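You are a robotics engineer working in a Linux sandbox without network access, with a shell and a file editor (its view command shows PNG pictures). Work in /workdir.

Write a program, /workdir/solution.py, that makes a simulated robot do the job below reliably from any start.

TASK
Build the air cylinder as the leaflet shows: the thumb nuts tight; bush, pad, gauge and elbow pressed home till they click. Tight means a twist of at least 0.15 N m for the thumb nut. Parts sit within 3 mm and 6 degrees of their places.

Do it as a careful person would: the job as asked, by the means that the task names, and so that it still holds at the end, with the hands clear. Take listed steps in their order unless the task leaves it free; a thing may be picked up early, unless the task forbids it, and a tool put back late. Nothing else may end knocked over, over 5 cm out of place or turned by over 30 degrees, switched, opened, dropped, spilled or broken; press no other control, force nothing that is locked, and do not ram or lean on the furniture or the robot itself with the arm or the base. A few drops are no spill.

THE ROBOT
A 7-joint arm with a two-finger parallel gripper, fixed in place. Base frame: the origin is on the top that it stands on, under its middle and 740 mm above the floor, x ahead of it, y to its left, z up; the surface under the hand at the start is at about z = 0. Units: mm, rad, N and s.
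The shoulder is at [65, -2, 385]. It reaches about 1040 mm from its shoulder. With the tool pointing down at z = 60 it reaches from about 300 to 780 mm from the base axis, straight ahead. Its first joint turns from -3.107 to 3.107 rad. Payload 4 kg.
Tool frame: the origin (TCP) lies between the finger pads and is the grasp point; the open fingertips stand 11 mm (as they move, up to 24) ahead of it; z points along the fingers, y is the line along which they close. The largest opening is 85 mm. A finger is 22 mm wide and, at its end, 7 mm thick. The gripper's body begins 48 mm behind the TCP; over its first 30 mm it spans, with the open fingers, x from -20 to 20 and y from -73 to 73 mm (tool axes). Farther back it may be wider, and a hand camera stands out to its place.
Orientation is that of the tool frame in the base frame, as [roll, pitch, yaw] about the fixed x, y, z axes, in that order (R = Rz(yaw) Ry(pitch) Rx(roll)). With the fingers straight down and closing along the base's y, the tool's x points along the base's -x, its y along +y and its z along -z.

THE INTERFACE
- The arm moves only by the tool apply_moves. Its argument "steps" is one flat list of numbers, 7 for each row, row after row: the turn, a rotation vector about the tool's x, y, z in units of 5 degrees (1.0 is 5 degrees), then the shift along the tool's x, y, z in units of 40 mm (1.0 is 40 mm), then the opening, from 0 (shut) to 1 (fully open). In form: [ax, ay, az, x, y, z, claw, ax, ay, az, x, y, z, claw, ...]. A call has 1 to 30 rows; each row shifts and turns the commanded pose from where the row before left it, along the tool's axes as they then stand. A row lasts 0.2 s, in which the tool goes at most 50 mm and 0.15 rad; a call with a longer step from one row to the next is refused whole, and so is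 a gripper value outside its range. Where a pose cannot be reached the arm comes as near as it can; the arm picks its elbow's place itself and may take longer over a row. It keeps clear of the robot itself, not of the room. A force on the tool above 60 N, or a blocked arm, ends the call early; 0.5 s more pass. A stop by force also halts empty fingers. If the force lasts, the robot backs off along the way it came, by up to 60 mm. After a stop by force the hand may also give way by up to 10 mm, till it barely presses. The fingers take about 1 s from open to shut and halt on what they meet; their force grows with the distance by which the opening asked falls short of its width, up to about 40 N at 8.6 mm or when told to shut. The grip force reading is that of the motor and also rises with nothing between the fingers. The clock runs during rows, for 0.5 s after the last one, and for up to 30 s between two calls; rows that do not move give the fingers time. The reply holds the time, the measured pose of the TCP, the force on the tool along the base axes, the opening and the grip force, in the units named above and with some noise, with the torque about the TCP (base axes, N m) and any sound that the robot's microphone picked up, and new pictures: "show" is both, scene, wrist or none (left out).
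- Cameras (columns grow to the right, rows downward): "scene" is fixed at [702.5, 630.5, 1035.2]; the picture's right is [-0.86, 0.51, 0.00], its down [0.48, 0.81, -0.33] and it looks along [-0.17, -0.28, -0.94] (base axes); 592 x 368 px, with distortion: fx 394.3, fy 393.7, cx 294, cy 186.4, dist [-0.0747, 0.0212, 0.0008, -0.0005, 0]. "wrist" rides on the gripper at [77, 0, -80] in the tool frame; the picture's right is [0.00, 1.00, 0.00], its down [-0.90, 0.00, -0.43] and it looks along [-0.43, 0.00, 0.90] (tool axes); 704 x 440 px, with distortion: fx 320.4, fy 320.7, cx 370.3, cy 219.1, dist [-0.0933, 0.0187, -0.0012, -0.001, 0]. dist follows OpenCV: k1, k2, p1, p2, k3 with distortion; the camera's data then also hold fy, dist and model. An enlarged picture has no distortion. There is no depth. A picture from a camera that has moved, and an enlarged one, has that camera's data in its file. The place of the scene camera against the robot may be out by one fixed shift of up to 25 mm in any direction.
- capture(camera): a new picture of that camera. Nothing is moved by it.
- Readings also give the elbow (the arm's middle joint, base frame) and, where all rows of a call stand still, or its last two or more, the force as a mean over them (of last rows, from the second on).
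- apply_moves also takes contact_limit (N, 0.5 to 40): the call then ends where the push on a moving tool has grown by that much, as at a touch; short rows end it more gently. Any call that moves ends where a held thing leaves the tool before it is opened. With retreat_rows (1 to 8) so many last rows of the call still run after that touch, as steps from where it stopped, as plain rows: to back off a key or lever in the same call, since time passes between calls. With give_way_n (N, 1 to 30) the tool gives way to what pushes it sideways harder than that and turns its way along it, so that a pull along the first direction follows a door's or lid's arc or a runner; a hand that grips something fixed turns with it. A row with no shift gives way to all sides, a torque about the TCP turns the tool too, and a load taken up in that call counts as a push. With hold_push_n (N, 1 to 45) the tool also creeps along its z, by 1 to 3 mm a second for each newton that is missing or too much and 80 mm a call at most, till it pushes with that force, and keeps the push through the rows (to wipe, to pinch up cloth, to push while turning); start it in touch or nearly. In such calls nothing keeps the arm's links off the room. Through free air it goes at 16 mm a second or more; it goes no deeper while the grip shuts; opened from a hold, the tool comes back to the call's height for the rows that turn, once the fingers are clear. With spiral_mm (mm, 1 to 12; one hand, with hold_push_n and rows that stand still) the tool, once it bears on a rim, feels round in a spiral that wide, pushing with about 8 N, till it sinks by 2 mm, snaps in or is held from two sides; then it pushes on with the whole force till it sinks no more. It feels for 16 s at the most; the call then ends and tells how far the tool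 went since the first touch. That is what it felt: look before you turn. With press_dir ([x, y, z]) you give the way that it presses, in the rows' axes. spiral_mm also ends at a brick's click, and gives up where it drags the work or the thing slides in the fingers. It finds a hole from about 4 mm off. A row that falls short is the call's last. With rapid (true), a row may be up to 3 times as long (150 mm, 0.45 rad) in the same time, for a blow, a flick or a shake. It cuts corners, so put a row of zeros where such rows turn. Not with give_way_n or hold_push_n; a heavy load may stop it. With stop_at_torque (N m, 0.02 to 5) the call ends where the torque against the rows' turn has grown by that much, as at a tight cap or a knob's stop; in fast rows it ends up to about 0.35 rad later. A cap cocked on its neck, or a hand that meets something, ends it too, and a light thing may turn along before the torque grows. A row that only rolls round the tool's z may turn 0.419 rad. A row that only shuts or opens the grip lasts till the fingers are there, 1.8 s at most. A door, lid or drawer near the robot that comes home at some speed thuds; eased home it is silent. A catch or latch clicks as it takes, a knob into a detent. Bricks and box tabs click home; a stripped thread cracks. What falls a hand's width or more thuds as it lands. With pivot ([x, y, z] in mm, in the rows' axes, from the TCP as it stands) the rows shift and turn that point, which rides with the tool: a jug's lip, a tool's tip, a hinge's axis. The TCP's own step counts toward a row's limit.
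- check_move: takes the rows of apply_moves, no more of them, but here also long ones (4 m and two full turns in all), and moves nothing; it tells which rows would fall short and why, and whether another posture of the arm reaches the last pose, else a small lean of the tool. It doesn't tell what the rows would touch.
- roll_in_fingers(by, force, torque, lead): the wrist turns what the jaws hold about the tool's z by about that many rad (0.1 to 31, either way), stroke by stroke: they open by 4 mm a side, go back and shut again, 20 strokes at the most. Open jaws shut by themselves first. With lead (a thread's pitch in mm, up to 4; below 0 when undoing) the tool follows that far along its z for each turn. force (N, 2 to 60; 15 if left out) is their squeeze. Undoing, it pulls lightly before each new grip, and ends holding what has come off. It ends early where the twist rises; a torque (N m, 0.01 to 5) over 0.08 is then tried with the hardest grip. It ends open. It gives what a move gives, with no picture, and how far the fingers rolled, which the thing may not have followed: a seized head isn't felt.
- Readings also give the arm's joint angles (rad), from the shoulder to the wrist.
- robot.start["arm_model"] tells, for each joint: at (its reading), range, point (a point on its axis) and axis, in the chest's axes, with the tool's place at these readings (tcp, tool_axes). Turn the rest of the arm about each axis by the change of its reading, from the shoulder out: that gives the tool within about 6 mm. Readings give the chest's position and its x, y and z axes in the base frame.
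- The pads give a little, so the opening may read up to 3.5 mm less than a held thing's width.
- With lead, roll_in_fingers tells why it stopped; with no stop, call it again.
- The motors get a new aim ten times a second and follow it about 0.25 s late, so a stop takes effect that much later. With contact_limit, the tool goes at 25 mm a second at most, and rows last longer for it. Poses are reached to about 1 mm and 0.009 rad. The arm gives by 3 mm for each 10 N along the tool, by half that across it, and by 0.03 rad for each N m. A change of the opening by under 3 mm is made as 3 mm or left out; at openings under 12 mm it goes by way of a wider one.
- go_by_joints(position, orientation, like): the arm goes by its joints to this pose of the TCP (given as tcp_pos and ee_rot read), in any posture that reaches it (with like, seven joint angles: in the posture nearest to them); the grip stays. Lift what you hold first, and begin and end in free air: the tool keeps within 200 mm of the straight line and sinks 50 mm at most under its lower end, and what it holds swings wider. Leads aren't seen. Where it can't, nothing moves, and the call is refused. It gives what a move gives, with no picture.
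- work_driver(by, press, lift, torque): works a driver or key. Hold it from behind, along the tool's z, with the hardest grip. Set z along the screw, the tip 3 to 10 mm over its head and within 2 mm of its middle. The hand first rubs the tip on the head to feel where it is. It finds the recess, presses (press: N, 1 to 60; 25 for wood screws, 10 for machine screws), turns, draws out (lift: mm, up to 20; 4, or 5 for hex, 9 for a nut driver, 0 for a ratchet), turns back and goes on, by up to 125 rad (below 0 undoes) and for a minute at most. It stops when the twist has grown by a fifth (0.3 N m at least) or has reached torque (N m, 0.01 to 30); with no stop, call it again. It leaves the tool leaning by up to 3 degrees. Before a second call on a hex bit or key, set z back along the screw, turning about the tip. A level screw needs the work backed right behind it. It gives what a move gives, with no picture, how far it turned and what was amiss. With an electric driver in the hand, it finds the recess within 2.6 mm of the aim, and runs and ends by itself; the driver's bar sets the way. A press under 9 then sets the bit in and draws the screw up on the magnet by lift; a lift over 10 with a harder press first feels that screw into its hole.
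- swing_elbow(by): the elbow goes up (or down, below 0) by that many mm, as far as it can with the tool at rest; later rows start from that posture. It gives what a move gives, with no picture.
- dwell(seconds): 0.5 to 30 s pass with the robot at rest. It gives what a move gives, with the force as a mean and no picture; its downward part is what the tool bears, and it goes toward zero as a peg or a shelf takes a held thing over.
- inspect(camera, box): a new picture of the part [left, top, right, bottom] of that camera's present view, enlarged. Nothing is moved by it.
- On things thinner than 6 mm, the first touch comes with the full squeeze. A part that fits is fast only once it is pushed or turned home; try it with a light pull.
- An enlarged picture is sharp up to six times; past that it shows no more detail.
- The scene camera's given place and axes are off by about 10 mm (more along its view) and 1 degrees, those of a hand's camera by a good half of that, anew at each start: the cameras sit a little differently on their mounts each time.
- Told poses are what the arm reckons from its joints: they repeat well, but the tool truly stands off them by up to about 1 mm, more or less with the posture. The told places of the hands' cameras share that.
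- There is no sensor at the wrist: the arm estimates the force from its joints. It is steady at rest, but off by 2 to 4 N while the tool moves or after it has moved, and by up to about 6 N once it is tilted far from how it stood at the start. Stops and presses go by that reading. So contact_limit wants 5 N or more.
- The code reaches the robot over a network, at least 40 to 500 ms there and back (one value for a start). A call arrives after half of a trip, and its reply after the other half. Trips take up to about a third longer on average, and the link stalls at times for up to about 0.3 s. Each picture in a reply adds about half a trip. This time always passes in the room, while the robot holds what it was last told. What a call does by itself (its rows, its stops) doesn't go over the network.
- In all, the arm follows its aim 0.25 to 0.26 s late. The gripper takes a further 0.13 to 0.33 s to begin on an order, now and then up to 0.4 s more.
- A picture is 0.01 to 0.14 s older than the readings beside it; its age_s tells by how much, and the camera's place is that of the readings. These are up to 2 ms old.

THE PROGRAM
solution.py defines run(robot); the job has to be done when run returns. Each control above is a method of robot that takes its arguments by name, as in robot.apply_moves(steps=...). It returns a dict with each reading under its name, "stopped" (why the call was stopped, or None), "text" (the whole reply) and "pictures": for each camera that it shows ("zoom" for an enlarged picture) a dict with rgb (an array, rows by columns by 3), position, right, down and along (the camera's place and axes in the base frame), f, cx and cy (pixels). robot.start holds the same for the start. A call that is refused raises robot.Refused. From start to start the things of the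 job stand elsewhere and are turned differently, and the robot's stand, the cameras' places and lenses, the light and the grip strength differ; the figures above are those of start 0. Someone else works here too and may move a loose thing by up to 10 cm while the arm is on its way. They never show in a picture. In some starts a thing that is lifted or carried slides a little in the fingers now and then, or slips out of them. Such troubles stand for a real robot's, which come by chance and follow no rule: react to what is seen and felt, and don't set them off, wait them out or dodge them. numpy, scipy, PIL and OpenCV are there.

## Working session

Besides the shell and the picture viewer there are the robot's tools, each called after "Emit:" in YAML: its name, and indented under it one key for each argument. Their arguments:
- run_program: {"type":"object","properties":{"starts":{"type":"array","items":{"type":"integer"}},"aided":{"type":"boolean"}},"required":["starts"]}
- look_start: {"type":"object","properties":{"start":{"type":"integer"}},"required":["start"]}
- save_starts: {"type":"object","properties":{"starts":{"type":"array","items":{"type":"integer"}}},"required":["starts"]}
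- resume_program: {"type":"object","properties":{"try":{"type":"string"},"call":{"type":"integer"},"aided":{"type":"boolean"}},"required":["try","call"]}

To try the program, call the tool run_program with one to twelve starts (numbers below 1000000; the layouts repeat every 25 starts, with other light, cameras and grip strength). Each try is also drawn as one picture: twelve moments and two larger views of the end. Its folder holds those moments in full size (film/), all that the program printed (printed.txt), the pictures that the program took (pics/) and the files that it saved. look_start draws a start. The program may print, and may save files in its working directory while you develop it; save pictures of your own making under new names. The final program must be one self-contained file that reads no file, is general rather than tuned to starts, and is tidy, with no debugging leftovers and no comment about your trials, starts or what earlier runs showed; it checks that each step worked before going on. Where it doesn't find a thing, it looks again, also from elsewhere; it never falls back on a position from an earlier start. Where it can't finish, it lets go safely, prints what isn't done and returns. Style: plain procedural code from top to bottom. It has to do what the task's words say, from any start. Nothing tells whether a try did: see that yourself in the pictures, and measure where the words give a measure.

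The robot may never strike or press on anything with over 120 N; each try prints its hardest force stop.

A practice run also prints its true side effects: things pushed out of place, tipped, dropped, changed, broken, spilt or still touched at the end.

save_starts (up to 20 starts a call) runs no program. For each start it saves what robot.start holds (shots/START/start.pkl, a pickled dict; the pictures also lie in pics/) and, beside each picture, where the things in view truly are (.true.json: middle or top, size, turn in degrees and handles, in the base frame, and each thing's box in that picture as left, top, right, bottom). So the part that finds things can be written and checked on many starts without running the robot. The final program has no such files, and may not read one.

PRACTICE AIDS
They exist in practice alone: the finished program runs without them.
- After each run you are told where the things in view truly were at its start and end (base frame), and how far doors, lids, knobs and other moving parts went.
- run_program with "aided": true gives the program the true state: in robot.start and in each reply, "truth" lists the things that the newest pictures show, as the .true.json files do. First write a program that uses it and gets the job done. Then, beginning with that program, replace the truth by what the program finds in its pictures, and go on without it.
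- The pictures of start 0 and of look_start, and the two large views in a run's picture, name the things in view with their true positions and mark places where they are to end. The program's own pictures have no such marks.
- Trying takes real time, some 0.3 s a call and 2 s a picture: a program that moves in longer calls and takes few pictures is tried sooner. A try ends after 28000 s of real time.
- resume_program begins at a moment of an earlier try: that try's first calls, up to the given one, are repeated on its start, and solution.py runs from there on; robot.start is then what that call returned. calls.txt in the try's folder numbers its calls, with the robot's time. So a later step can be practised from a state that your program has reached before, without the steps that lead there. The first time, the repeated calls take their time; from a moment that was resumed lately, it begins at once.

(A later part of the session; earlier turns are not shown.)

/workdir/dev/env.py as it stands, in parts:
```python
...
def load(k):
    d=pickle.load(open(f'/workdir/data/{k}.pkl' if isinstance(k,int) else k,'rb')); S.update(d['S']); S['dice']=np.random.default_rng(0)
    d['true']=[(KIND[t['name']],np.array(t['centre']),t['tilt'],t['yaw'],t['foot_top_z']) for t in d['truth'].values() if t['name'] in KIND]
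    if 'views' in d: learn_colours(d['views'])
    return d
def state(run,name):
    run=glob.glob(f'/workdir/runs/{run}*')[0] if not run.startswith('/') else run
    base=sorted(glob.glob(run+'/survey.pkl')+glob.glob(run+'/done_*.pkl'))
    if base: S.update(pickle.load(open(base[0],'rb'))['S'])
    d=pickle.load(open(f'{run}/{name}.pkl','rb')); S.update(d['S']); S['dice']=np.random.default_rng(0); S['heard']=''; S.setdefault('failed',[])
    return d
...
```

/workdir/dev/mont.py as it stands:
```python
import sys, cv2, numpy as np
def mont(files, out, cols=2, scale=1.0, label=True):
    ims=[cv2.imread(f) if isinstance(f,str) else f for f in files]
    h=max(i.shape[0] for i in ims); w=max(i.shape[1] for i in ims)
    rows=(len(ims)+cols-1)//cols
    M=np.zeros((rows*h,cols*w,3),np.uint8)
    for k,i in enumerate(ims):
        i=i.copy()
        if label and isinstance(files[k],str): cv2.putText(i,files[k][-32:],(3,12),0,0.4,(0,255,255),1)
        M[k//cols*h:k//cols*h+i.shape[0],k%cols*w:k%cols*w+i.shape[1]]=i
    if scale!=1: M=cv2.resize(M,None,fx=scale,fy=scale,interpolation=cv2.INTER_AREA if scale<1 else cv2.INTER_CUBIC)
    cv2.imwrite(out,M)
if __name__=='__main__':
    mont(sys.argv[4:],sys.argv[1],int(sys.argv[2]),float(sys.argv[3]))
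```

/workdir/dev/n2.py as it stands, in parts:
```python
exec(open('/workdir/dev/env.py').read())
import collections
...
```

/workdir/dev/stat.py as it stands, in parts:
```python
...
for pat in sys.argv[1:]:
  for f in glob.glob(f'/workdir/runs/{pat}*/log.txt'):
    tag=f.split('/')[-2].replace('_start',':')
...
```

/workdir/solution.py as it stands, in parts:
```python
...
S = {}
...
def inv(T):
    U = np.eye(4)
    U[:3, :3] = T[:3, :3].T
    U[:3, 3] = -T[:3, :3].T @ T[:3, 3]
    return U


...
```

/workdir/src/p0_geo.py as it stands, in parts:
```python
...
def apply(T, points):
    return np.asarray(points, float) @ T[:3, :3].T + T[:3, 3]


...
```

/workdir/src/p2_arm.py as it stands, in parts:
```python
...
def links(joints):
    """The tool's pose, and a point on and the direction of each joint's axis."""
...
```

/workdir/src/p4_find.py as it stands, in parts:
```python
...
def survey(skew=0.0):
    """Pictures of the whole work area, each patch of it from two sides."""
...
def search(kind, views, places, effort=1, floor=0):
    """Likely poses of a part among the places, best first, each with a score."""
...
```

View /tmp/p.png

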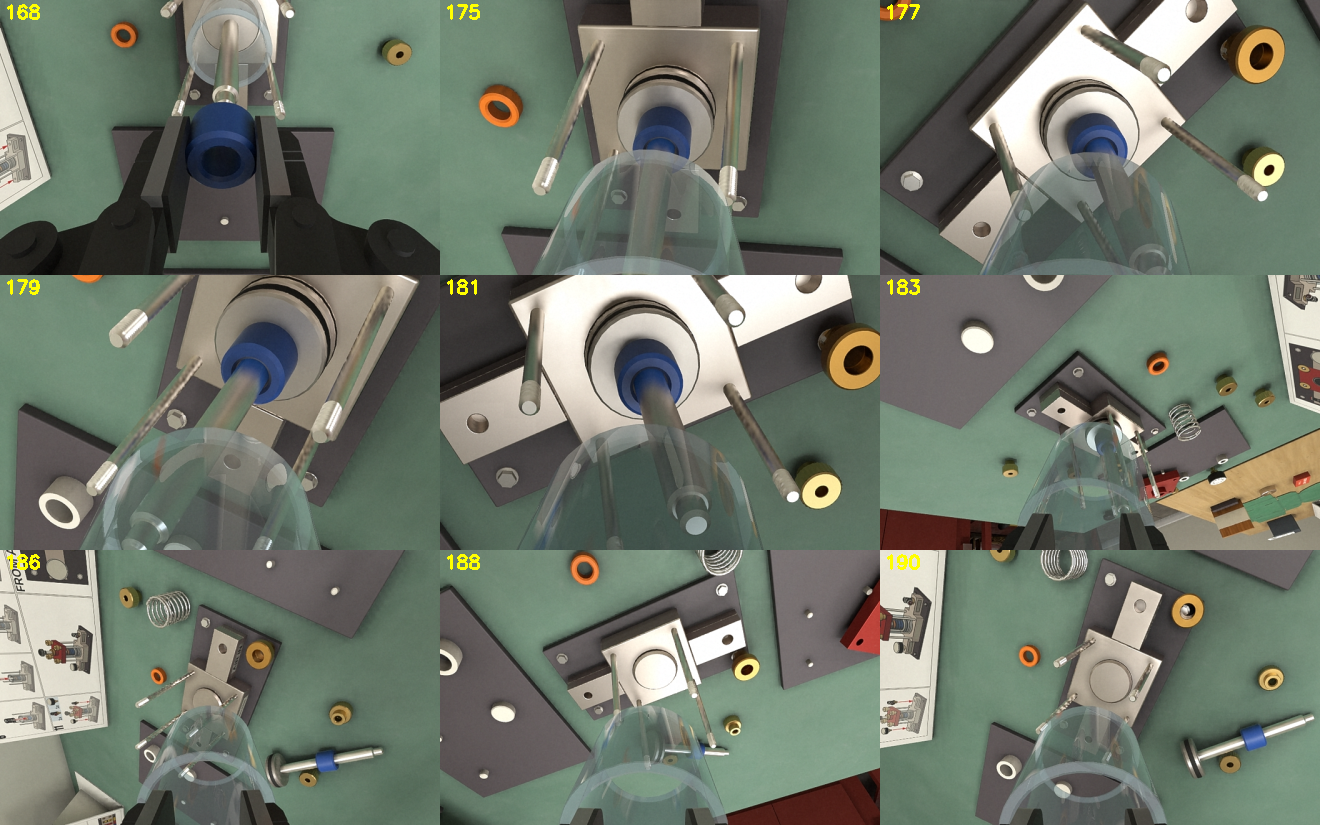

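```bash
cd /workdir && cat > /tmp/d.py <<'EOF'
exec(open('/workdir/dev/env.py').read())
import re
for run in sorted(glob.glob('/workdir/runs/03[567]*')):
    S.update(pickle.load(open(run+'/survey.pkl','rb'))['S'])
    L=open(run+'/log.txt').read().split('\n')
    for i,l in enumerate(L):
        if 'TROUBLE' in l and 'slipped' in l:
            m=re.search(r'row (\d+).* q \[([^\]]*)\]',L[i-1])
            if not m: print(run[-12:],l); continue
            T=links(np.array(m.group(2).split(),float))[0]
            g=[x for x in L[:i] if 'gripped' in x][-1]
            nxt=[x for x in L[i:i+12] if '  at ' in x or 'stock' in x][:1]
            print(run[-12:],l.split()[4],'dt',int(L[i-1].split()[1][:-2])-int(g.split()[1][:-2]),'tool(fix)',apply(inv(S['fixture']),T[:3,3]).round(),'|',nxt and re.sub(r' +',' ',nxt[0].split(']',1)[1])[:110])
EOF
python3 /tmp/d.py; sed -n '176,186p' runs/037_start243/calls.txt; grep -h "check tube\|check ring\|check spring\|check piston\|check barrel" runs/03[567]*/log.txt | sed -E 's/.*check (\w+) [0-9] ([0-9.]+) \[([^]]*)\].*/\1 \2 \3/' | awk '{print $1,$5}' | sort -k1,1 -k2,2n | awk '{a[$1]=a[$1]" "$2} END{for(k in a) print k,a[k]}'
```

```text
/035_start12 elbow dt 2 tool(fix) [  61. -320.   56.] |  at [568.6 53.9 10.6] tilt 93.71 low 0.49 moved [ 6.9 23.6 10.7]
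/035_start14 nut dt 6 tool(fix) [-15.  83. 214.] |  at [609.6 -81.3 21.9] tilt 179.17 low 0.89 moved [-0.2 50.4 21.4]
/035_start15 nut dt 6 tool(fix) [-55. -86. 179.] |  at [599.1 292. 0. ] tilt 0.70 low 0.00 moved [ 3.2 25.9 -0.1]
/035_start16 bush dt 5 tool(fix) [ 86.  15. 179.] |  at [561.7 307.9 34.5] tilt 179.10 low 9.54 moved [74.3 -0.3 9.5]
/035_start18 nut dt 4 tool(fix) [ 192. -187.  228.] |  at [729.5 4.1 21.1] tilt 178.65 low 0.11 moved [-20.4 -44.6 0.1]
/035_start21 nut dt 4 tool(fix) [ 32. 163. 195.] |  at [ 691.2 -107.2 -1.1] tilt 17.30 low -2.75 moved [ 3.6 -18.9 -1.6]
s/035_start5 nut dt 3 tool(fix) [-101.   67.   72.] |  at [467.2 344.6 6.3] tilt 66.25 low 0.57 moved [19.7 -7.6 7.8]
s/035_start5 nut dt 6 tool(fix) [ 128. -246.   69.] |  at [707.7 83.6 4.8] tilt 64.51 low -0.79 moved [62.9 48.4 -0.2]
036_start201 nut dt 8 tool(fix) [  1. -82. 217.] |  at 1.69 [547.2 5.2 10.4] tilt 89.32 low -0.51 moved [ 0.7 1. -3.8]
036_start202 nut dt 4 tool(fix) [ -52. -135.  193.] |  at 1.77 [577.2 316.6 0.2] tilt 0.16 low 0.23 moved [ 1.1 -0.8 0.2]
036_start205 nut dt 2 tool(fix) [  85. -227.  106.] |  at 1.80 [601.8 52.9 6.2] tilt 65.00 low 0.60 moved [ 2.3 -15.9 0.2]
036_start208 nut dt 3 tool(fix) [ 185. -129.  116.] |  at 1.73 [ 582.2 -373.2 22.9] tilt 149.63 low -0.11 moved [24.6 31.6 3.3]
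036_start208 nut dt 1 tool(fix) [238. 250.   1.] |  at 1.98 [ 954.8 -224.5 0. ] tilt 0.45 low 0.02 moved [19.5 3. -0.1]
036_start208 elbow dt 2 tool(fix) [  24. -354.   67.] |  stock elbow 0.82 [214.8 63.3 27.5] 177.26
036_start215 ring dt 5 tool(fix) [ 148. -177.   69.] |  at 2.01 [431.8 336.5 0.3] tilt 0.19 low 0.28 moved [ 28.7 -29.9 0.3]
036_start218 nut dt 2 tool(fix) [  -2. -141.   72.] |  at 1.95 [539.1 112.6 0.3] tilt 0.28 low 0.33 moved [0.6 4.3 0.3]
036_start221 spring dt 5 tool(fix) [-112.  139.  219.] |  at 1.24 [582.4 0.3 17. ] tilt 91.01 low 1.15 moved [-14.2 5.2 -3.4]
036_start221 cap dt 5 tool(fix) [ -36. -168.  232.] |  at 1.73 [ 444.9 -258.6 0.1] tilt 0.27 low 0.08 moved [-13.9 -7.4 0.1]
036_start221 nut dt 5 tool(fix) [ -0. 126. 184.] |  at 1.70 [664.6 -46.1 -0.1] tilt 0.85 low -0.09 moved [ 5.3 10.4 0. ]
037_start211 ring dt 7 tool(fix) [-173.   92.  249.] |  stock nut 1.81 [673.3 233. 19.5] 1.15
037_start219 elbow dt 14 tool(fix) [-353.  270.  147.] | []
037_start219 pad dt 3 tool(fix) [ 42. 114.  80.] |  at 1.79 [596.6 372.2 -0. ] tilt 0.63 low -0.01 moved [ 0.1 0.4 -0. ]
037_start223 barrel dt 3 tool(fix) [ -77. -161.  130.] |  at 1.31 [477.6 152.3 24.6] tilt 90.01 low -2.31 moved [115.1 85.7 24.6]
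037_start223 tube dt 6 tool(fix) [ 184. -213.  218.] |  at 1.40 [652. 22. 11.5] tilt 86.17 low -0.65 moved [ 12.4 -36.2 11. ]
037_start243 tube dt 9 tool(fix) [  2.  34. 249.] |  stock ring 1.79 [224.7 474.2 5.6] 3.10
176 360.2 s apply_moves
177 362.0 s apply_moves
178 363.3 s apply_moves
179 364.5 s apply_moves
180 365.7 s apply_moves
181 369.6 s apply_moves
182 370.6 s apply_moves
183 371.6 s apply_moves
184 372.0 s apply_moves
185 375.6 s dwell
186 377.4 s swing_elbow
barrel  -0.4 -0.4 -0.4 -0.3 -0.2 -0.2 -0.1 -0.1 -0. 0. 0. 0. 0.1 0.1 0.1 0.1 0.2 0.2 0.2 0.2 0.2 0.2 0.2 0.3 0.3 0.3 0.3 0.4 0.4 0.5 0.6 0.6
piston  -0.5 -0.5 -0.4 -0.2 -0.1 -0.1 -0.1 -0. -0. 0. 0. 0.1 0.1 0.1 0.1 0.2 0.2 0.2 0.2 0.2 0.3 0.3 0.3 0.3 0.3 0.4 0.4 0.4 0.4 0.5 0.7 0.7
[324  2
ring  -0.2 -0.1 -0.1 -0. 0. 0.1 0.1 0.2 0.2 0.2 0.2 0.2 0.2 0.2 0.3 0.3 0.3 0.3 0.4 0.4 0.4 0.4 0.4 0.5 0.5 0.5 0.5 0.6 0.9
tube  -3.3 -0.6 -0.3 -0.3 -0.2 -0.1 -0.1 -0.1 -0.1 -0.1 -0. -0. -0. -0. 0. 0. 0.1 0.2 0.2 0.2 0.2 0.2 0.3 0.3 0.4 0.4 0.4 0.4 0.4 0.5 0.5
[328  2
spring  -1.1 -0.7 -0.7 -0.4 -0.3 -0.1 -0. -0. 0. 0.1 0.3 0.3 0.3 0.4 0.4 0.4 0.5 0.5 0.5 0.6 0.6 0.6 0.8 0.9 1. 1. 1.1 1.1 1.2
```

```bash
cd /workdir && ls && wc -l src/*.py && cat src/p1_things.py && cat src/p2_arm.py
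```

```text
build.py
data
dev
pics
runs
shots
solution.py
src
start0
   211 src/p0_geo.py
    81 src/p1_things.py
   315 src/p2_arm.py
   268 src/p3_see.py
   296 src/p4_find.py
   291 src/p5_plan.py
   365 src/p6_hand.py
   202 src/p9_run.py
  2029 total
# ---------------------------------------------------------------- the things of the job

SEE_THROUGH = ('glass', 'wire')
RODS = [(-31, -31), (31, 31), (31, -31), (-31, 31)]
HEXAGON = circle(6)[:, [1, 0]][::-1]
FORWARD = dict(at=(0, 0, 28), turn=(PI / 2, 0, 0))

# Each shape stands as in the finished cylinder, with its foot at z = 0. The fixture's y points to the leaflet.
SHAPES = dict(
    fixture=[block('board', (-97, -52, 0), (97, 52, 8)), block('steel', (-39, -39, 8), (39, 39, 30)),
             block('steel', (-92, -14.8, 8), (-39, 14.8, 30)), block('steel', (39, -14.8, 8), (92, 14.8, 30)),
             solid('steel', [(31.5, 22.6), (34, 22.6), (36, 20.4)]),
             solid('black', [(30, 4.5)], at=(-76, 0, 0)), solid('black', [(30, 5.5)], at=(76, 0, 0)),
             *[solid('steel', [(30, 2.8), (124.8, 2.8), (126.3, 2)], at=(x, y, 0)) for x, y in RODS],
             *[solid('steel', [(8.8, 5.5)], at=(x, y, 0)) for x in (-84, 84) for y in (-38, 38)]],
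    barrel=[solid('glass', [(0, 27), (70, 27)], [(0, 24), (70, 24)])],
    piston=[solid('steel', [(0, 21), (1, 21.8), (4, 21.8)]), solid('black', [(4, 22.5), (9.5, 22.5)]),
            solid('steel', [(9.5, 21.8), (14, 21.8)]), solid('steel', [(14, 6), (121, 6), (122, 5)]),
            solid('steel', [(122, 4), (129.7, 4), (131, 2.7)])],
    tube=[solid('blue', [(0, 11), (1.3, 12.4), (18.7, 12.4), (20, 11)], [(0, 7.7), (1.2, 6.5), (18.8, 6.5), (20, 7.7)])],
    ring=[solid('orange', [(0, 10.5), (1, 11.5), (9, 11.5), (10, 10.5)], [(0, 7.7), (1.2, 6.5), (8.8, 6.5), (10, 7.7)])],
    spring=[solid('wire', [(1.2, 15.9), (41.6, 15.9)], [(1.2, 13.9), (41.6, 13.9)])],
    cap=[solid('red', [(0, 20.4), (2, 22.6), (6, 22.6)], [(0, 9.2), (6, 9.2)]),
         block('red', (-40, -40, 6), (40, 40, 22), [(6, 9.2), (22, 9.2)]),
         solid('red', [(22, 15), (34, 15)], [(22, 9.2), (33, 9.2), (34, 10.3)]),
         *[solid('black', [(22, 3.8)], at=(x, y, 0)) for x, y in RODS]],
    nut=[solid('brass', [(0, 7), (9.5, 7)], [(0, 4.5), (1.2, 3.3), (9.5, 3.3)]),
         solid('brass', [(9.5, 11.1), (20, 11), (21, 10.1)], [(9.5, 3.4), (21, 3.4)])],
    bush=[solid('brass', [(0, 8), (1, 9), (16.3, 9)], [(0, 7.5), (1, 6.5), (16.3, 6.5)]),
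          solid('brass', [(16.3, 14), (24, 14), (25, 13)], [(16.3, 6.5), (25, 6.7)])],
    pad=[solid('black', [(0, 9), (10.5, 9)], [(0, 4.2), (10.5, 4.2)]),
         solid('black', [(10.5, 15.8), (17.6, 16), (20, 13.5)])],
    gauge=[solid('brass', [(0, 2.8), (1.2, 4), (10.2, 4)]), solid('brass', [(10.2, 1), (17.5, 1)], corners=8.6 * HEXAGON),
           solid('black', [(17.5, 16.2), (19.4, 18), (33, 18)]), solid('white', [(33, 16.5), (34.2, 16.5)])],
    elbow=[solid('brass', [(0, 3.75), (1.25, 5), (10, 5)]), solid('brass', [(10, 1), (16, 1)], corners=9.3 * HEXAGON),
           solid('black', [(16, 8), (35, 8), (37, 6)]), solid('black', [(0, 6.5), (19.2, 6.5)], **FORWARD),
           solid('red', [(19.2, 5.9), (22, 5.9)], [(19.2, 2.75), (22, 2.75)], **FORWARD)])

ORDER = ['barrel', 'piston', 'tube', 'ring', 'spring', 'cap', 'nut', 'nut', 'nut', 'nut', 'bush', 'pad', 'gauge', 'elbow']

# The tilts, in degrees, at which each part comes to rest on a flat top, the usual ones more than once.
RESTS = dict(barrel=[0, 0, 0, 12, 90], piston=[0, 0, 98], tube=[0, 0, 0, 90], ring=[0, 0, 35, 90], spring=[0, 0, 90],
             cap=[0, 0, 0, 0, 0, 180], nut=[0, 0, 68, 90, 180], bush=[0, 0, 73, 90, 180], pad=[0, 0, 90, 180],
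             gauge=[0, 0, 90, 180], elbow=[90, 94, 159, 180])

# The scores from which a part counts as seen, and as seen beyond doubt, where they are not 1.0 and 1.4.
SCORES = dict(barrel=(0.8, 0.85), piston=(1.0, 1.15), spring=(1.0, 1.05), elbow=(1.0, 1.25))

# Where the pads may press on a part: width, stretch of its axis, and the frame along whose y they close.
PLAIN = np.eye(4)
GRIPS = dict(barrel=[(54, 0, 70, PLAIN)], piston=[(12, 14, 121, PLAIN)], tube=[(24.6, 1, 19, PLAIN)],
             ring=[(23, 0.5, 9.5, PLAIN)], spring=[(32.6, 1, 42, PLAIN)],
             cap=[(30, 22, 34, spin(Z, a)) for a in (0, PI / 6, PI / 3)],
             nut=[(22.2, 10, 20.5, PLAIN)], bush=[(28, 16, 25, PLAIN), (18, 1, 16, PLAIN)], pad=[(32, 10, 18, PLAIN)],
             gauge=[(36, 18, 34, PLAIN)],
             elbow=[(27.2, 25.5, 30.5, frame((0, -5.6, 0))), (18.6, 10, 16, PLAIN),
                    *[(16, 17, 35, spin(Z, PI / 2 + a)) for a in (0, -0.5, 0.5)],
                    *[(13, 9, 19, frame(**FORWARD) @ spin(Z, a)) for a in (0, -0.4, 0.4)],
                    *[(10, 1, 9.5, spin(Z, a)) for a in (0, -0.4, 0.4)],
                    *[(37, -4, 4, frame((0, 0, 18.5), Z * a) @ spin(X, PI / 2)) for a in (0, PI / 2)]])

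# Heights of a part's foot over the table: where it arrives, where it enters, where it is let go and where it ends.
HEIGHTS = dict(barrel=(140, 36, 30, 30), piston=(140, 100, 36, 36), tube=(178, 167, 91, 50), ring=(178, 167, 100, 70),
               spring=(178, 167, 69, 50), cap=(180, 121, 94, 94), nut=(138, 126.3, 116, 116), bush=(178, 167, 112, 112),
               pad=(178, 167, 158, 158), gauge=(44, 30, 20, 20), elbow=(44, 30, 20, 20))
ENGAGED = dict(nut=123.6, bush=122, pad=165.3, gauge=28, elbow=28)
EITHER_END_UP = ('barrel', 'tube', 'ring', 'spring')
PRESSED = ('bush', 'pad', 'gauge', 'elbow')

# The nuts' thread: its pitch, the turns that bring a nut almost onto the cap, and the twist (N m) taken for tight.
PITCH, FREE_TURNS, TIGHT = 1.0, 5.9, 0.18

# The table's front edge, the wall and the leaflet in the fixture's frame; the robot's stand and mast in the base frame.
FRONT_EDGE, WALL = -380, 400
LEAFLET = [solid('white', [(-170, 1), (170, 1)], corners=[(0, 232), (0, 400), (-275, 400), (-275, 335)],
                 turn=(0, PI / 2, 0))]
STAND = [block('black', (-90, -145, 96), (135, 212, 145)), solid('black', [(0, 125), (20, 125)]),
         solid('black', [(20, 60), (96, 60)], at=(0, 0, 0)), solid('white', [(145, 60), (440, 60)], at=(60, 0, 0)),
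         solid('black', [(145, 28), (1000, 28)], at=(-38, 163, 0))]


# ---------------------------------------------------------------- the arm

SHOULDER = np.array([60.0, 0, 385])
UPPER_ARM, FOREARM, WRIST_TO_TCP = 420.8, 314.3, 309.5
WIDEST = 85.0
DOWN = spin(X, PI)


def call(control, **arguments):
    """Uses one of the robot's controls and keeps the readings."""
    reply = getattr(S['robot'], control)(**arguments)
    if 'tcp_pos' in reply:
        take_readings(reply)
    S['heard'] += reply['text'].partition('heard:')[2]
    return reply


def take_readings(reply):
    roll, pitch, yaw = reply['ee_rot']
    S['tool'] = frame(reply['tcp_pos'], Z * yaw) @ spin(Y, pitch) @ spin(X, roll)
    S['width'], S['force'] = reply['grip_width'], np.array(reply['wrist_force'], float)
    S['joints'] = np.array(reply['joint angles'], float)


def postures(poses):
    """For each tool pose, with the elbow upright: how awkward it is (infinite if out of reach), and the wrist's roll."""
    poses = np.asarray(poses).reshape(-1, 4, 4)
    w = (poses[:, :3, 3] - WRIST_TO_TCP * poses[:, :3, 2] - SHOULDER).T
    span, out = np.linalg.norm(w, axis=0), np.hypot(w[0], w[1])
    bend = np.arccos(((span ** 2 - UPPER_ARM ** 2 - FOREARM ** 2) / (2 * UPPER_ARM * FOREARM)).clip(-1, 1))
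    lean = np.arctan2(out, w[2]) - np.arctan2(FOREARM * np.sin(bend), UPPER_ARM + FOREARM * np.cos(bend))
    M = turns(np.outer(-lean - bend, Y)) @ turns(np.outer(-heading(w), Z)) @ poses[:, :3, :3]
    swivel, pitch, roll = abs(heading(M[:, :2, 2].T)), np.arccos(M[:, 2, 2].clip(-1, 1)), np.arctan2(M[:, 2, 1], M[:, 2, 0])
    fine = ((262 < span) & (span < 722) & (out > 170) & (abs(heading(w)) < 2.9) & (lean > 0.1)
            & (0.25 < pitch) & (pitch < 1.95) & (swivel < 2.7) & (abs(roll) < 2.9))
    return np.where(fine, 1.5 * (swivel - 1.6).clip(0), np.inf), roll


def links(joints):
    """The tool's pose, and a point on and the direction of each joint's axis."""
    model, T, points, axes = S['arm'], frame(SHOULDER * Z), [], []
    for point, axis, change in zip(np.array(model['point']), unit(np.array(model['axis'])), joints - model['at']):
        points.append(apply(T, point))
        axes.append(T[:3, :3] @ axis)
        R = spin(axis, change)
        T = T @ placed(R, point - R[:3, :3] @ point)
    tool = frame(model['tcp'])
    tool[:3, :3] = np.transpose(model['tool_axes'])
    return T @ tool, np.array(points), np.array(axes)


def arm_follows(way):
    """Whether the arm, going the way with the least joint motion, keeps within its joints' ranges and its elbow clear."""
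    joints, now, (low, high) = S['joints'], S['joints'], np.transpose(S['arm']['range'])
    for goal in way:
        for _ in range(2):
            T, points, axes = links(joints)
            J = np.c_[np.cross(axes, T[:3, 3] - points), axes].T
            step = J.T @ np.linalg.solve(J @ J.T + 1e-6 * np.eye(6), np.r_[(goal - T)[:3, 3], turn_of(goal @ inv(T))])
            joints = joints + step
        if (joints < low + 0.05).any() or (joints > high - 0.05).any() or abs(step).max() > 0.05:
            return False
        if abs(joints[2]) > max(1.3, abs(now[2]) + 0.1) or joints[5] * np.sign(now[5]) < min(0.08, abs(now[5]) - 0.03):
            return False
        if min(((S['room'] - p) ** 2).sum(1).min() for p in (points[3], (points[3] + points[5]) / 2)) < 85 ** 2:
            return False
    return True


def fingertip(width):
    """How far the fingertips stand ahead of the TCP at this opening."""
    return np.sqrt(57.5 ** 2 - (width / 2 - 5.7) ** 2) - 33.1


def hand_boxes(width):
    """The hand as (low, high) corners in the tool frame; the first two boxes are the pads."""
    tip, h = fingertip(width), width / 2
    fingers = [(11, h, h + 6.8, tip - 37.5, tip), (8, h + 6, h + 13, tip - 42, tip - 6),
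               (13.5, h, h + 22, tip - 50, tip - 40), (13.5, np.clip(7, h - 9, h), h + 32, tip - 64, tip - 44),
               (20, 7, h + 32 + 0.22 * (WIDEST - width), -64, tip - 58)]
    boxes = [box for x, y0, y1, z0, z1 in fingers
             for box in ([(-x, y0, z0), (x, y1, z1)], [(-x, -y1, z0), (x, -y0, z1)])]
    body = 62 + 0.14 * width
    return np.array(boxes + [[(-20, -body, -103), (20, body, -48)], [(-38, -38, -145), (38, 38, -90)],
                             [(-56, -14, -126), (-30, 14, -86)], [(35, -15, -125), (96, 15, -78)],
                             [(25, -50, -172), (77, 50, -140)], [(-46, -46, -360), (46, 46, -140)]], float)


def gap(T, boxes, points):
    """The least distance, up to 40, from boxes that ride on the pose T to the points."""
    P = apply(inv(T), points)
    P = P[((P > boxes[:, 0].min(0) - 40) & (P < boxes[:, 1].max(0) + 40)).all(1)].astype(np.float32)
    least = 40.0
    for low, high in boxes.astype(np.float32) if len(P) else ():
        d = np.maximum(low - P, P - high)
        least = min(least, (np.linalg.norm(d.clip(0), axis=1) + d.max(1).clip(None, 0)).min())
    return least


def clearance(T, boxes, points):
    """The same, with the table taken into account."""
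    lowest = T[2, 3] + (boxes * T[2, :3]).min(1).sum(1).min()
    return min(lowest - S['table'], gap(T, boxes, points))


def between(A, B, count):
    """Poses along the straight way from A (left out) to B."""
    turn = turn_of(inv(A) @ B)
    return [placed(A @ frame(turn=turn * t), A[:3, 3] + t * (B[:3, 3] - A[:3, 3]))
            for t in np.arange(1, count + 1) / count]


def follow(poses, opening=None, stride=40, rest=0, **options):
    """Takes the tool through the poses; returns why it stopped early, or None."""
    S['opening'] = S['opening'] if opening is None else float(np.clip(opening, 0, WIDEST))
    way = [S['tool']]
    for goal in poses:
        step = inv(way[-1]) @ goal
        way += between(way[-1], goal, int(max(np.linalg.norm(step[:3, 3]) / stride, np.linalg.norm(turn_of(step)) / 0.13)) + 1)
    way += way[-1:] * rest
    rows = [[*np.degrees(turn_of(step)) / 5, *step[:3, 3] / 40, S['opening'] / WIDEST]
            for step in (inv(A) @ B for A, B in zip(way, way[1:]))]
    for i in range(0, len(rows), 30):
        stopped = call('apply_moves', steps=[float(x) for row in rows[i:i + 30] for x in row], **options)['stopped']
        emptied = 'left the tool' in (stopped or '')
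        if S['held'] and (S['width'] < S['held']['width'] - 4 or emptied):
            lose_load()
        if emptied:
            done = i + np.argmin([np.linalg.norm((T - S['tool']) * (200, 200, 200, 1)) for T in way[i:i + 31]])
            return follow(way[done + 1:], None, stride + 0.1, **options)
        if stopped:
            return stopped
    return None


def lose_load():
    """Notes that the held part has fallen, and opens the fingers."""
    thing, S['held'] = S['held'], None
    T = S['tool'] @ thing['grip']
    thing['pose'] = placed(T, T[:3, 3] * (1, 1, 0))
    call('dwell', seconds=3)
    raise RuntimeError(f"the {thing['kind']} slipped out of the fingers")


def polar(T, roll):
    """A pose as bearing, radius and height about the first joint, lean (two numbers) and twist."""
    at = T[:3, 3] - SHOULDER * X
    R = spin(Z, -heading(at)) @ T
    lean = swing(-Z, R[:3, 2])
    twist = heading((inv(lean) @ R)[:3, 0])
    return np.array([heading(at), np.hypot(at[0], at[1]), at[2], *turn_of(lean)[:2], roll + wrap(twist - roll)])


def from_polar(c):
    return frame(SHOULDER * X, Z * c[0]) @ frame((c[1], 0, c[2]), (c[3], c[4], 0)) @ spin(Z, c[5]) @ DOWN


def stretch(T):
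    """How far the wrist is from the shoulder at a pose of the tool."""
    return np.linalg.norm(apply(T, -WRIST_TO_TCP * Z) - SHOULDER)


def lifted(c, top):
    """A polar pose raised to a height, and leant outward as far as the arm's reach then needs."""
    over = np.r_[c[:2], max(c[2], top), c[3:]]
    while top > c[2] and over[4] > -1.2 and stretch(from_polar(over)) > 712:
        over[4] -= 0.05
    return over


def way_out(T, length, boxes, points):
    """The roomiest straight way of a length from a cramped pose, that pose included."""
    directions = [Z, -T[:3, 2], *[unit(Z + slope * out) for slope in (0.4, 1.2) for out in circle(8)]]
    ends = [frame(length * d) @ T for d in directions]
    ways = [between(T, end, length // 10) for end in ends if length and stretch(end) < max(722, stretch(T))] or [[]]
    rooms = [np.array([clearance(U, boxes, points) for U in way]) for way in ways]
    least = min(2, clearance(T, boxes, points) - 0.5)
    merits = [room.clip(None, 20).sum() if (room > least).all() else -np.inf for room in rooms]
    return [T] + (ways[np.argmax(merits)] if max(merits) > -np.inf else [])


def route(first, last, boxes, points, onward):
    """The lowest free way (up, across and down) that joins two ways, such that the arm can go on through further poses."""
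    start, goal = first[-1], last[0]
    a, b = polar(start, S['joints'][6]), polar(goal, S['joints'][6])
    twists = [b[5] + k * 2 * PI for k in (0, -1, 1) if abs(b[5] + k * 2 * PI) < 5.8]
    ends = [(T, min(0.6 * room, room - 0.5)) for T in (start, goal) for room in [clearance(T, boxes, points)]]

    def free(T):
        away = [room + 0.25 * np.linalg.norm((T - end)[:2, 3]) + 30 * np.linalg.norm((T - end)[:3, :3]) for end, room in ends]
        return clearance(T, boxes, points) > min(18, *away)

    low, high = sorted((a[2], b[2]))
    tops = [low, *[top for top in (low + 60, low + 120, low + 180) if top < high - 20], *high + np.array([0, 30, 60, 100, 150, 220, 300])]
    for twist, top in itertools.product(twists, tops):
        b[5] = twist
        corners = [a, lifted(a, top), lifted(b, top), b]
        way = []
        for c, d in zip(corners, corners[1:]):
            length = np.abs(d - c) * [max(c[1], d[1]), 1, 1, 300, 300, 200]
            count = int(np.linalg.norm(length) / 22) + (length.max() > 1e-6)
            way += [from_polar(c + (d - c) * (i + 1) / count) for i in range(count)]
        whole = first[1:] + way + last[1:]
        if all(map(free, way[len(way) // 2:] + way[:len(way) // 2])) and arm_follows(whole + onward):
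            return whole
    return None


def thin_out(way, stride):
    """Drops poses that lie so close to their neighbours that one row can cover them."""
    kept = [S['tool']]
    for T, after in zip(way, way[1:]):
        step, on = inv(kept[-1]) @ after, after[:3, 3] - T[:3, 3]
        if (np.linalg.norm(step[:3, 3]) > stride or np.linalg.norm(turn_of(step)) > 0.129
                or angle_between(T[:3, 3] - kept[-1][:3, 3], on) > 0.5):
            kept.append(T)
    return kept[1:] + way[-1:]


def load_boxes():
    """The hand as it is now, with what it holds."""
    boxes = hand_boxes(S['width'])
    if S['held']:
        P = apply(S['held']['grip'], cloud(S['held']['kind']))
        boxes = np.vstack([boxes, [[P.min(0), P.max(0)]]])
    return boxes


def travel(goal, opening=None, rest=1, then=None):
    """Takes the tool to the goal clear of everything known; returns whether it got there."""
    if S['swung']:
        S['swung'] = False
        call('swing_elbow', by=200)
    boxes = load_boxes() if opening is None else np.vstack([load_boxes(), hand_boxes(opening)[:10]])
    points = obstacles(goal[:3, 3])
    onward = [] if then is None else between(goal, then, 1 + int(np.linalg.norm((then - goal)[:3, 3]) / 20))
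    for lead in (0, 60, 140) if clearance(S['tool'], boxes, points) < 25 or then is not None else (0,):
        way = route(way_out(S['tool'], lead, boxes, points), way_out(goal, lead, boxes, points)[::-1], boxes, points, onward)
        if way is not None:
            break
    else:
        note('    no route')
        return False
    stride = 30 if S['held'] else 46
    if follow(thin_out(way, stride), opening, stride + 1, rest):
        raise RuntimeError('the arm met something on its way')
    S['swung'] = abs(np.sin(S['joints'][2])) > 0.6
    return np.linalg.norm((S['tool'] - goal)[:3, 3]) < 8


def reach(goal, opening=None, rest=1, then=None):
    """Travels to the goal, if need be by way of an upright posture."""
    if travel(goal, opening, rest, then):
        return True
    straighten_arm()
    return travel(goal, opening, rest, then)


def elbow_is_up():
    return S['joints'][1] > 0 and abs(S['joints'][2]) < 1.3


def set_upright(T):
    """Goes by the joints to a pose with the fingers straight down and the elbow upright; returns whether it could."""
    bearing, twist = polar(T, 0)[[0, 5]]
    try:
        reply = call('go_by_joints', position=T[:3, 3].tolist(), orientation=[PI, 0, float(heading(T[:3, 0]))],
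                     like=[float(bearing), 0.45, 0, 1.35, 0, 1.33, float(twist)])
    except S['robot'].Refused:
        return False
    if reply['stopped']:
        raise LookupError('the arm is blocked')
    return elbow_is_up()


def unfold_arm():
    """Raises the hand from where it starts. An arm that is wound up is unwound while its upper arm stands erect."""
    follow([placed(S['tool'], [*S['tool'][:2, 3], max(370, S['tool'][2, 3])])])
    if elbow_is_up():
        return
    bearing, *_, twist = polar(S['tool'], 0)
    for radius in (380, 320):
        call('swing_elbow', by=300)
        follow([from_polar([bearing, radius, 400, 0, 0, twist])], rest=1)
    for radius, twist in itertools.product((340, 380), (0, twist / 2, twist)):
        if elbow_is_up() or set_upright(from_polar([bearing, radius, 400, 0, 0, twist])):
            return


def straighten_arm():
    """Goes to a high, open place in front of the fixture and sets the elbow upright there."""
    bearing = heading(apply(S['fixture'], (0, -100, 0)) - SHOULDER)
    for twist in (0, np.sign(S['joints'][6]), S['joints'][6]):
        T = from_polar([bearing, 470, 380, 0, 0, twist])
        if travel(T) or twist == S['joints'][6] and clearance(S['tool'], load_boxes(), obstacles(T[:3, 3])) > 39:
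            if not set_upright(T):
                call('swing_elbow', by=200)
            return


def cloud(kind):
    """Points on the surface of a thing, in its own frame."""
    if ('cloud', kind) not in S:
        S['cloud', kind] = skin(SHAPES[kind], 5 if kind == 'fixture' else 3.5)[0]
    return S['cloud', kind]


def obstacles(near, leave_out=None):
    """Points on everything that the hand has to keep clear of, set closest round one place."""
    P = np.vstack([S['room'], S['clutter'], *[apply(t['pose'], cloud(t['kind'])) for t in S['things']
                                              if t is not leave_out and t is not S['held']]])
    size = np.where(np.linalg.norm(P[:, :2] - near[:2], axis=1) < 75, 2, 11)
    return P[np.unique(P // size[:, None] @ [1e8, 1e4, 1] + size / 20, return_index=True)[1]]
```

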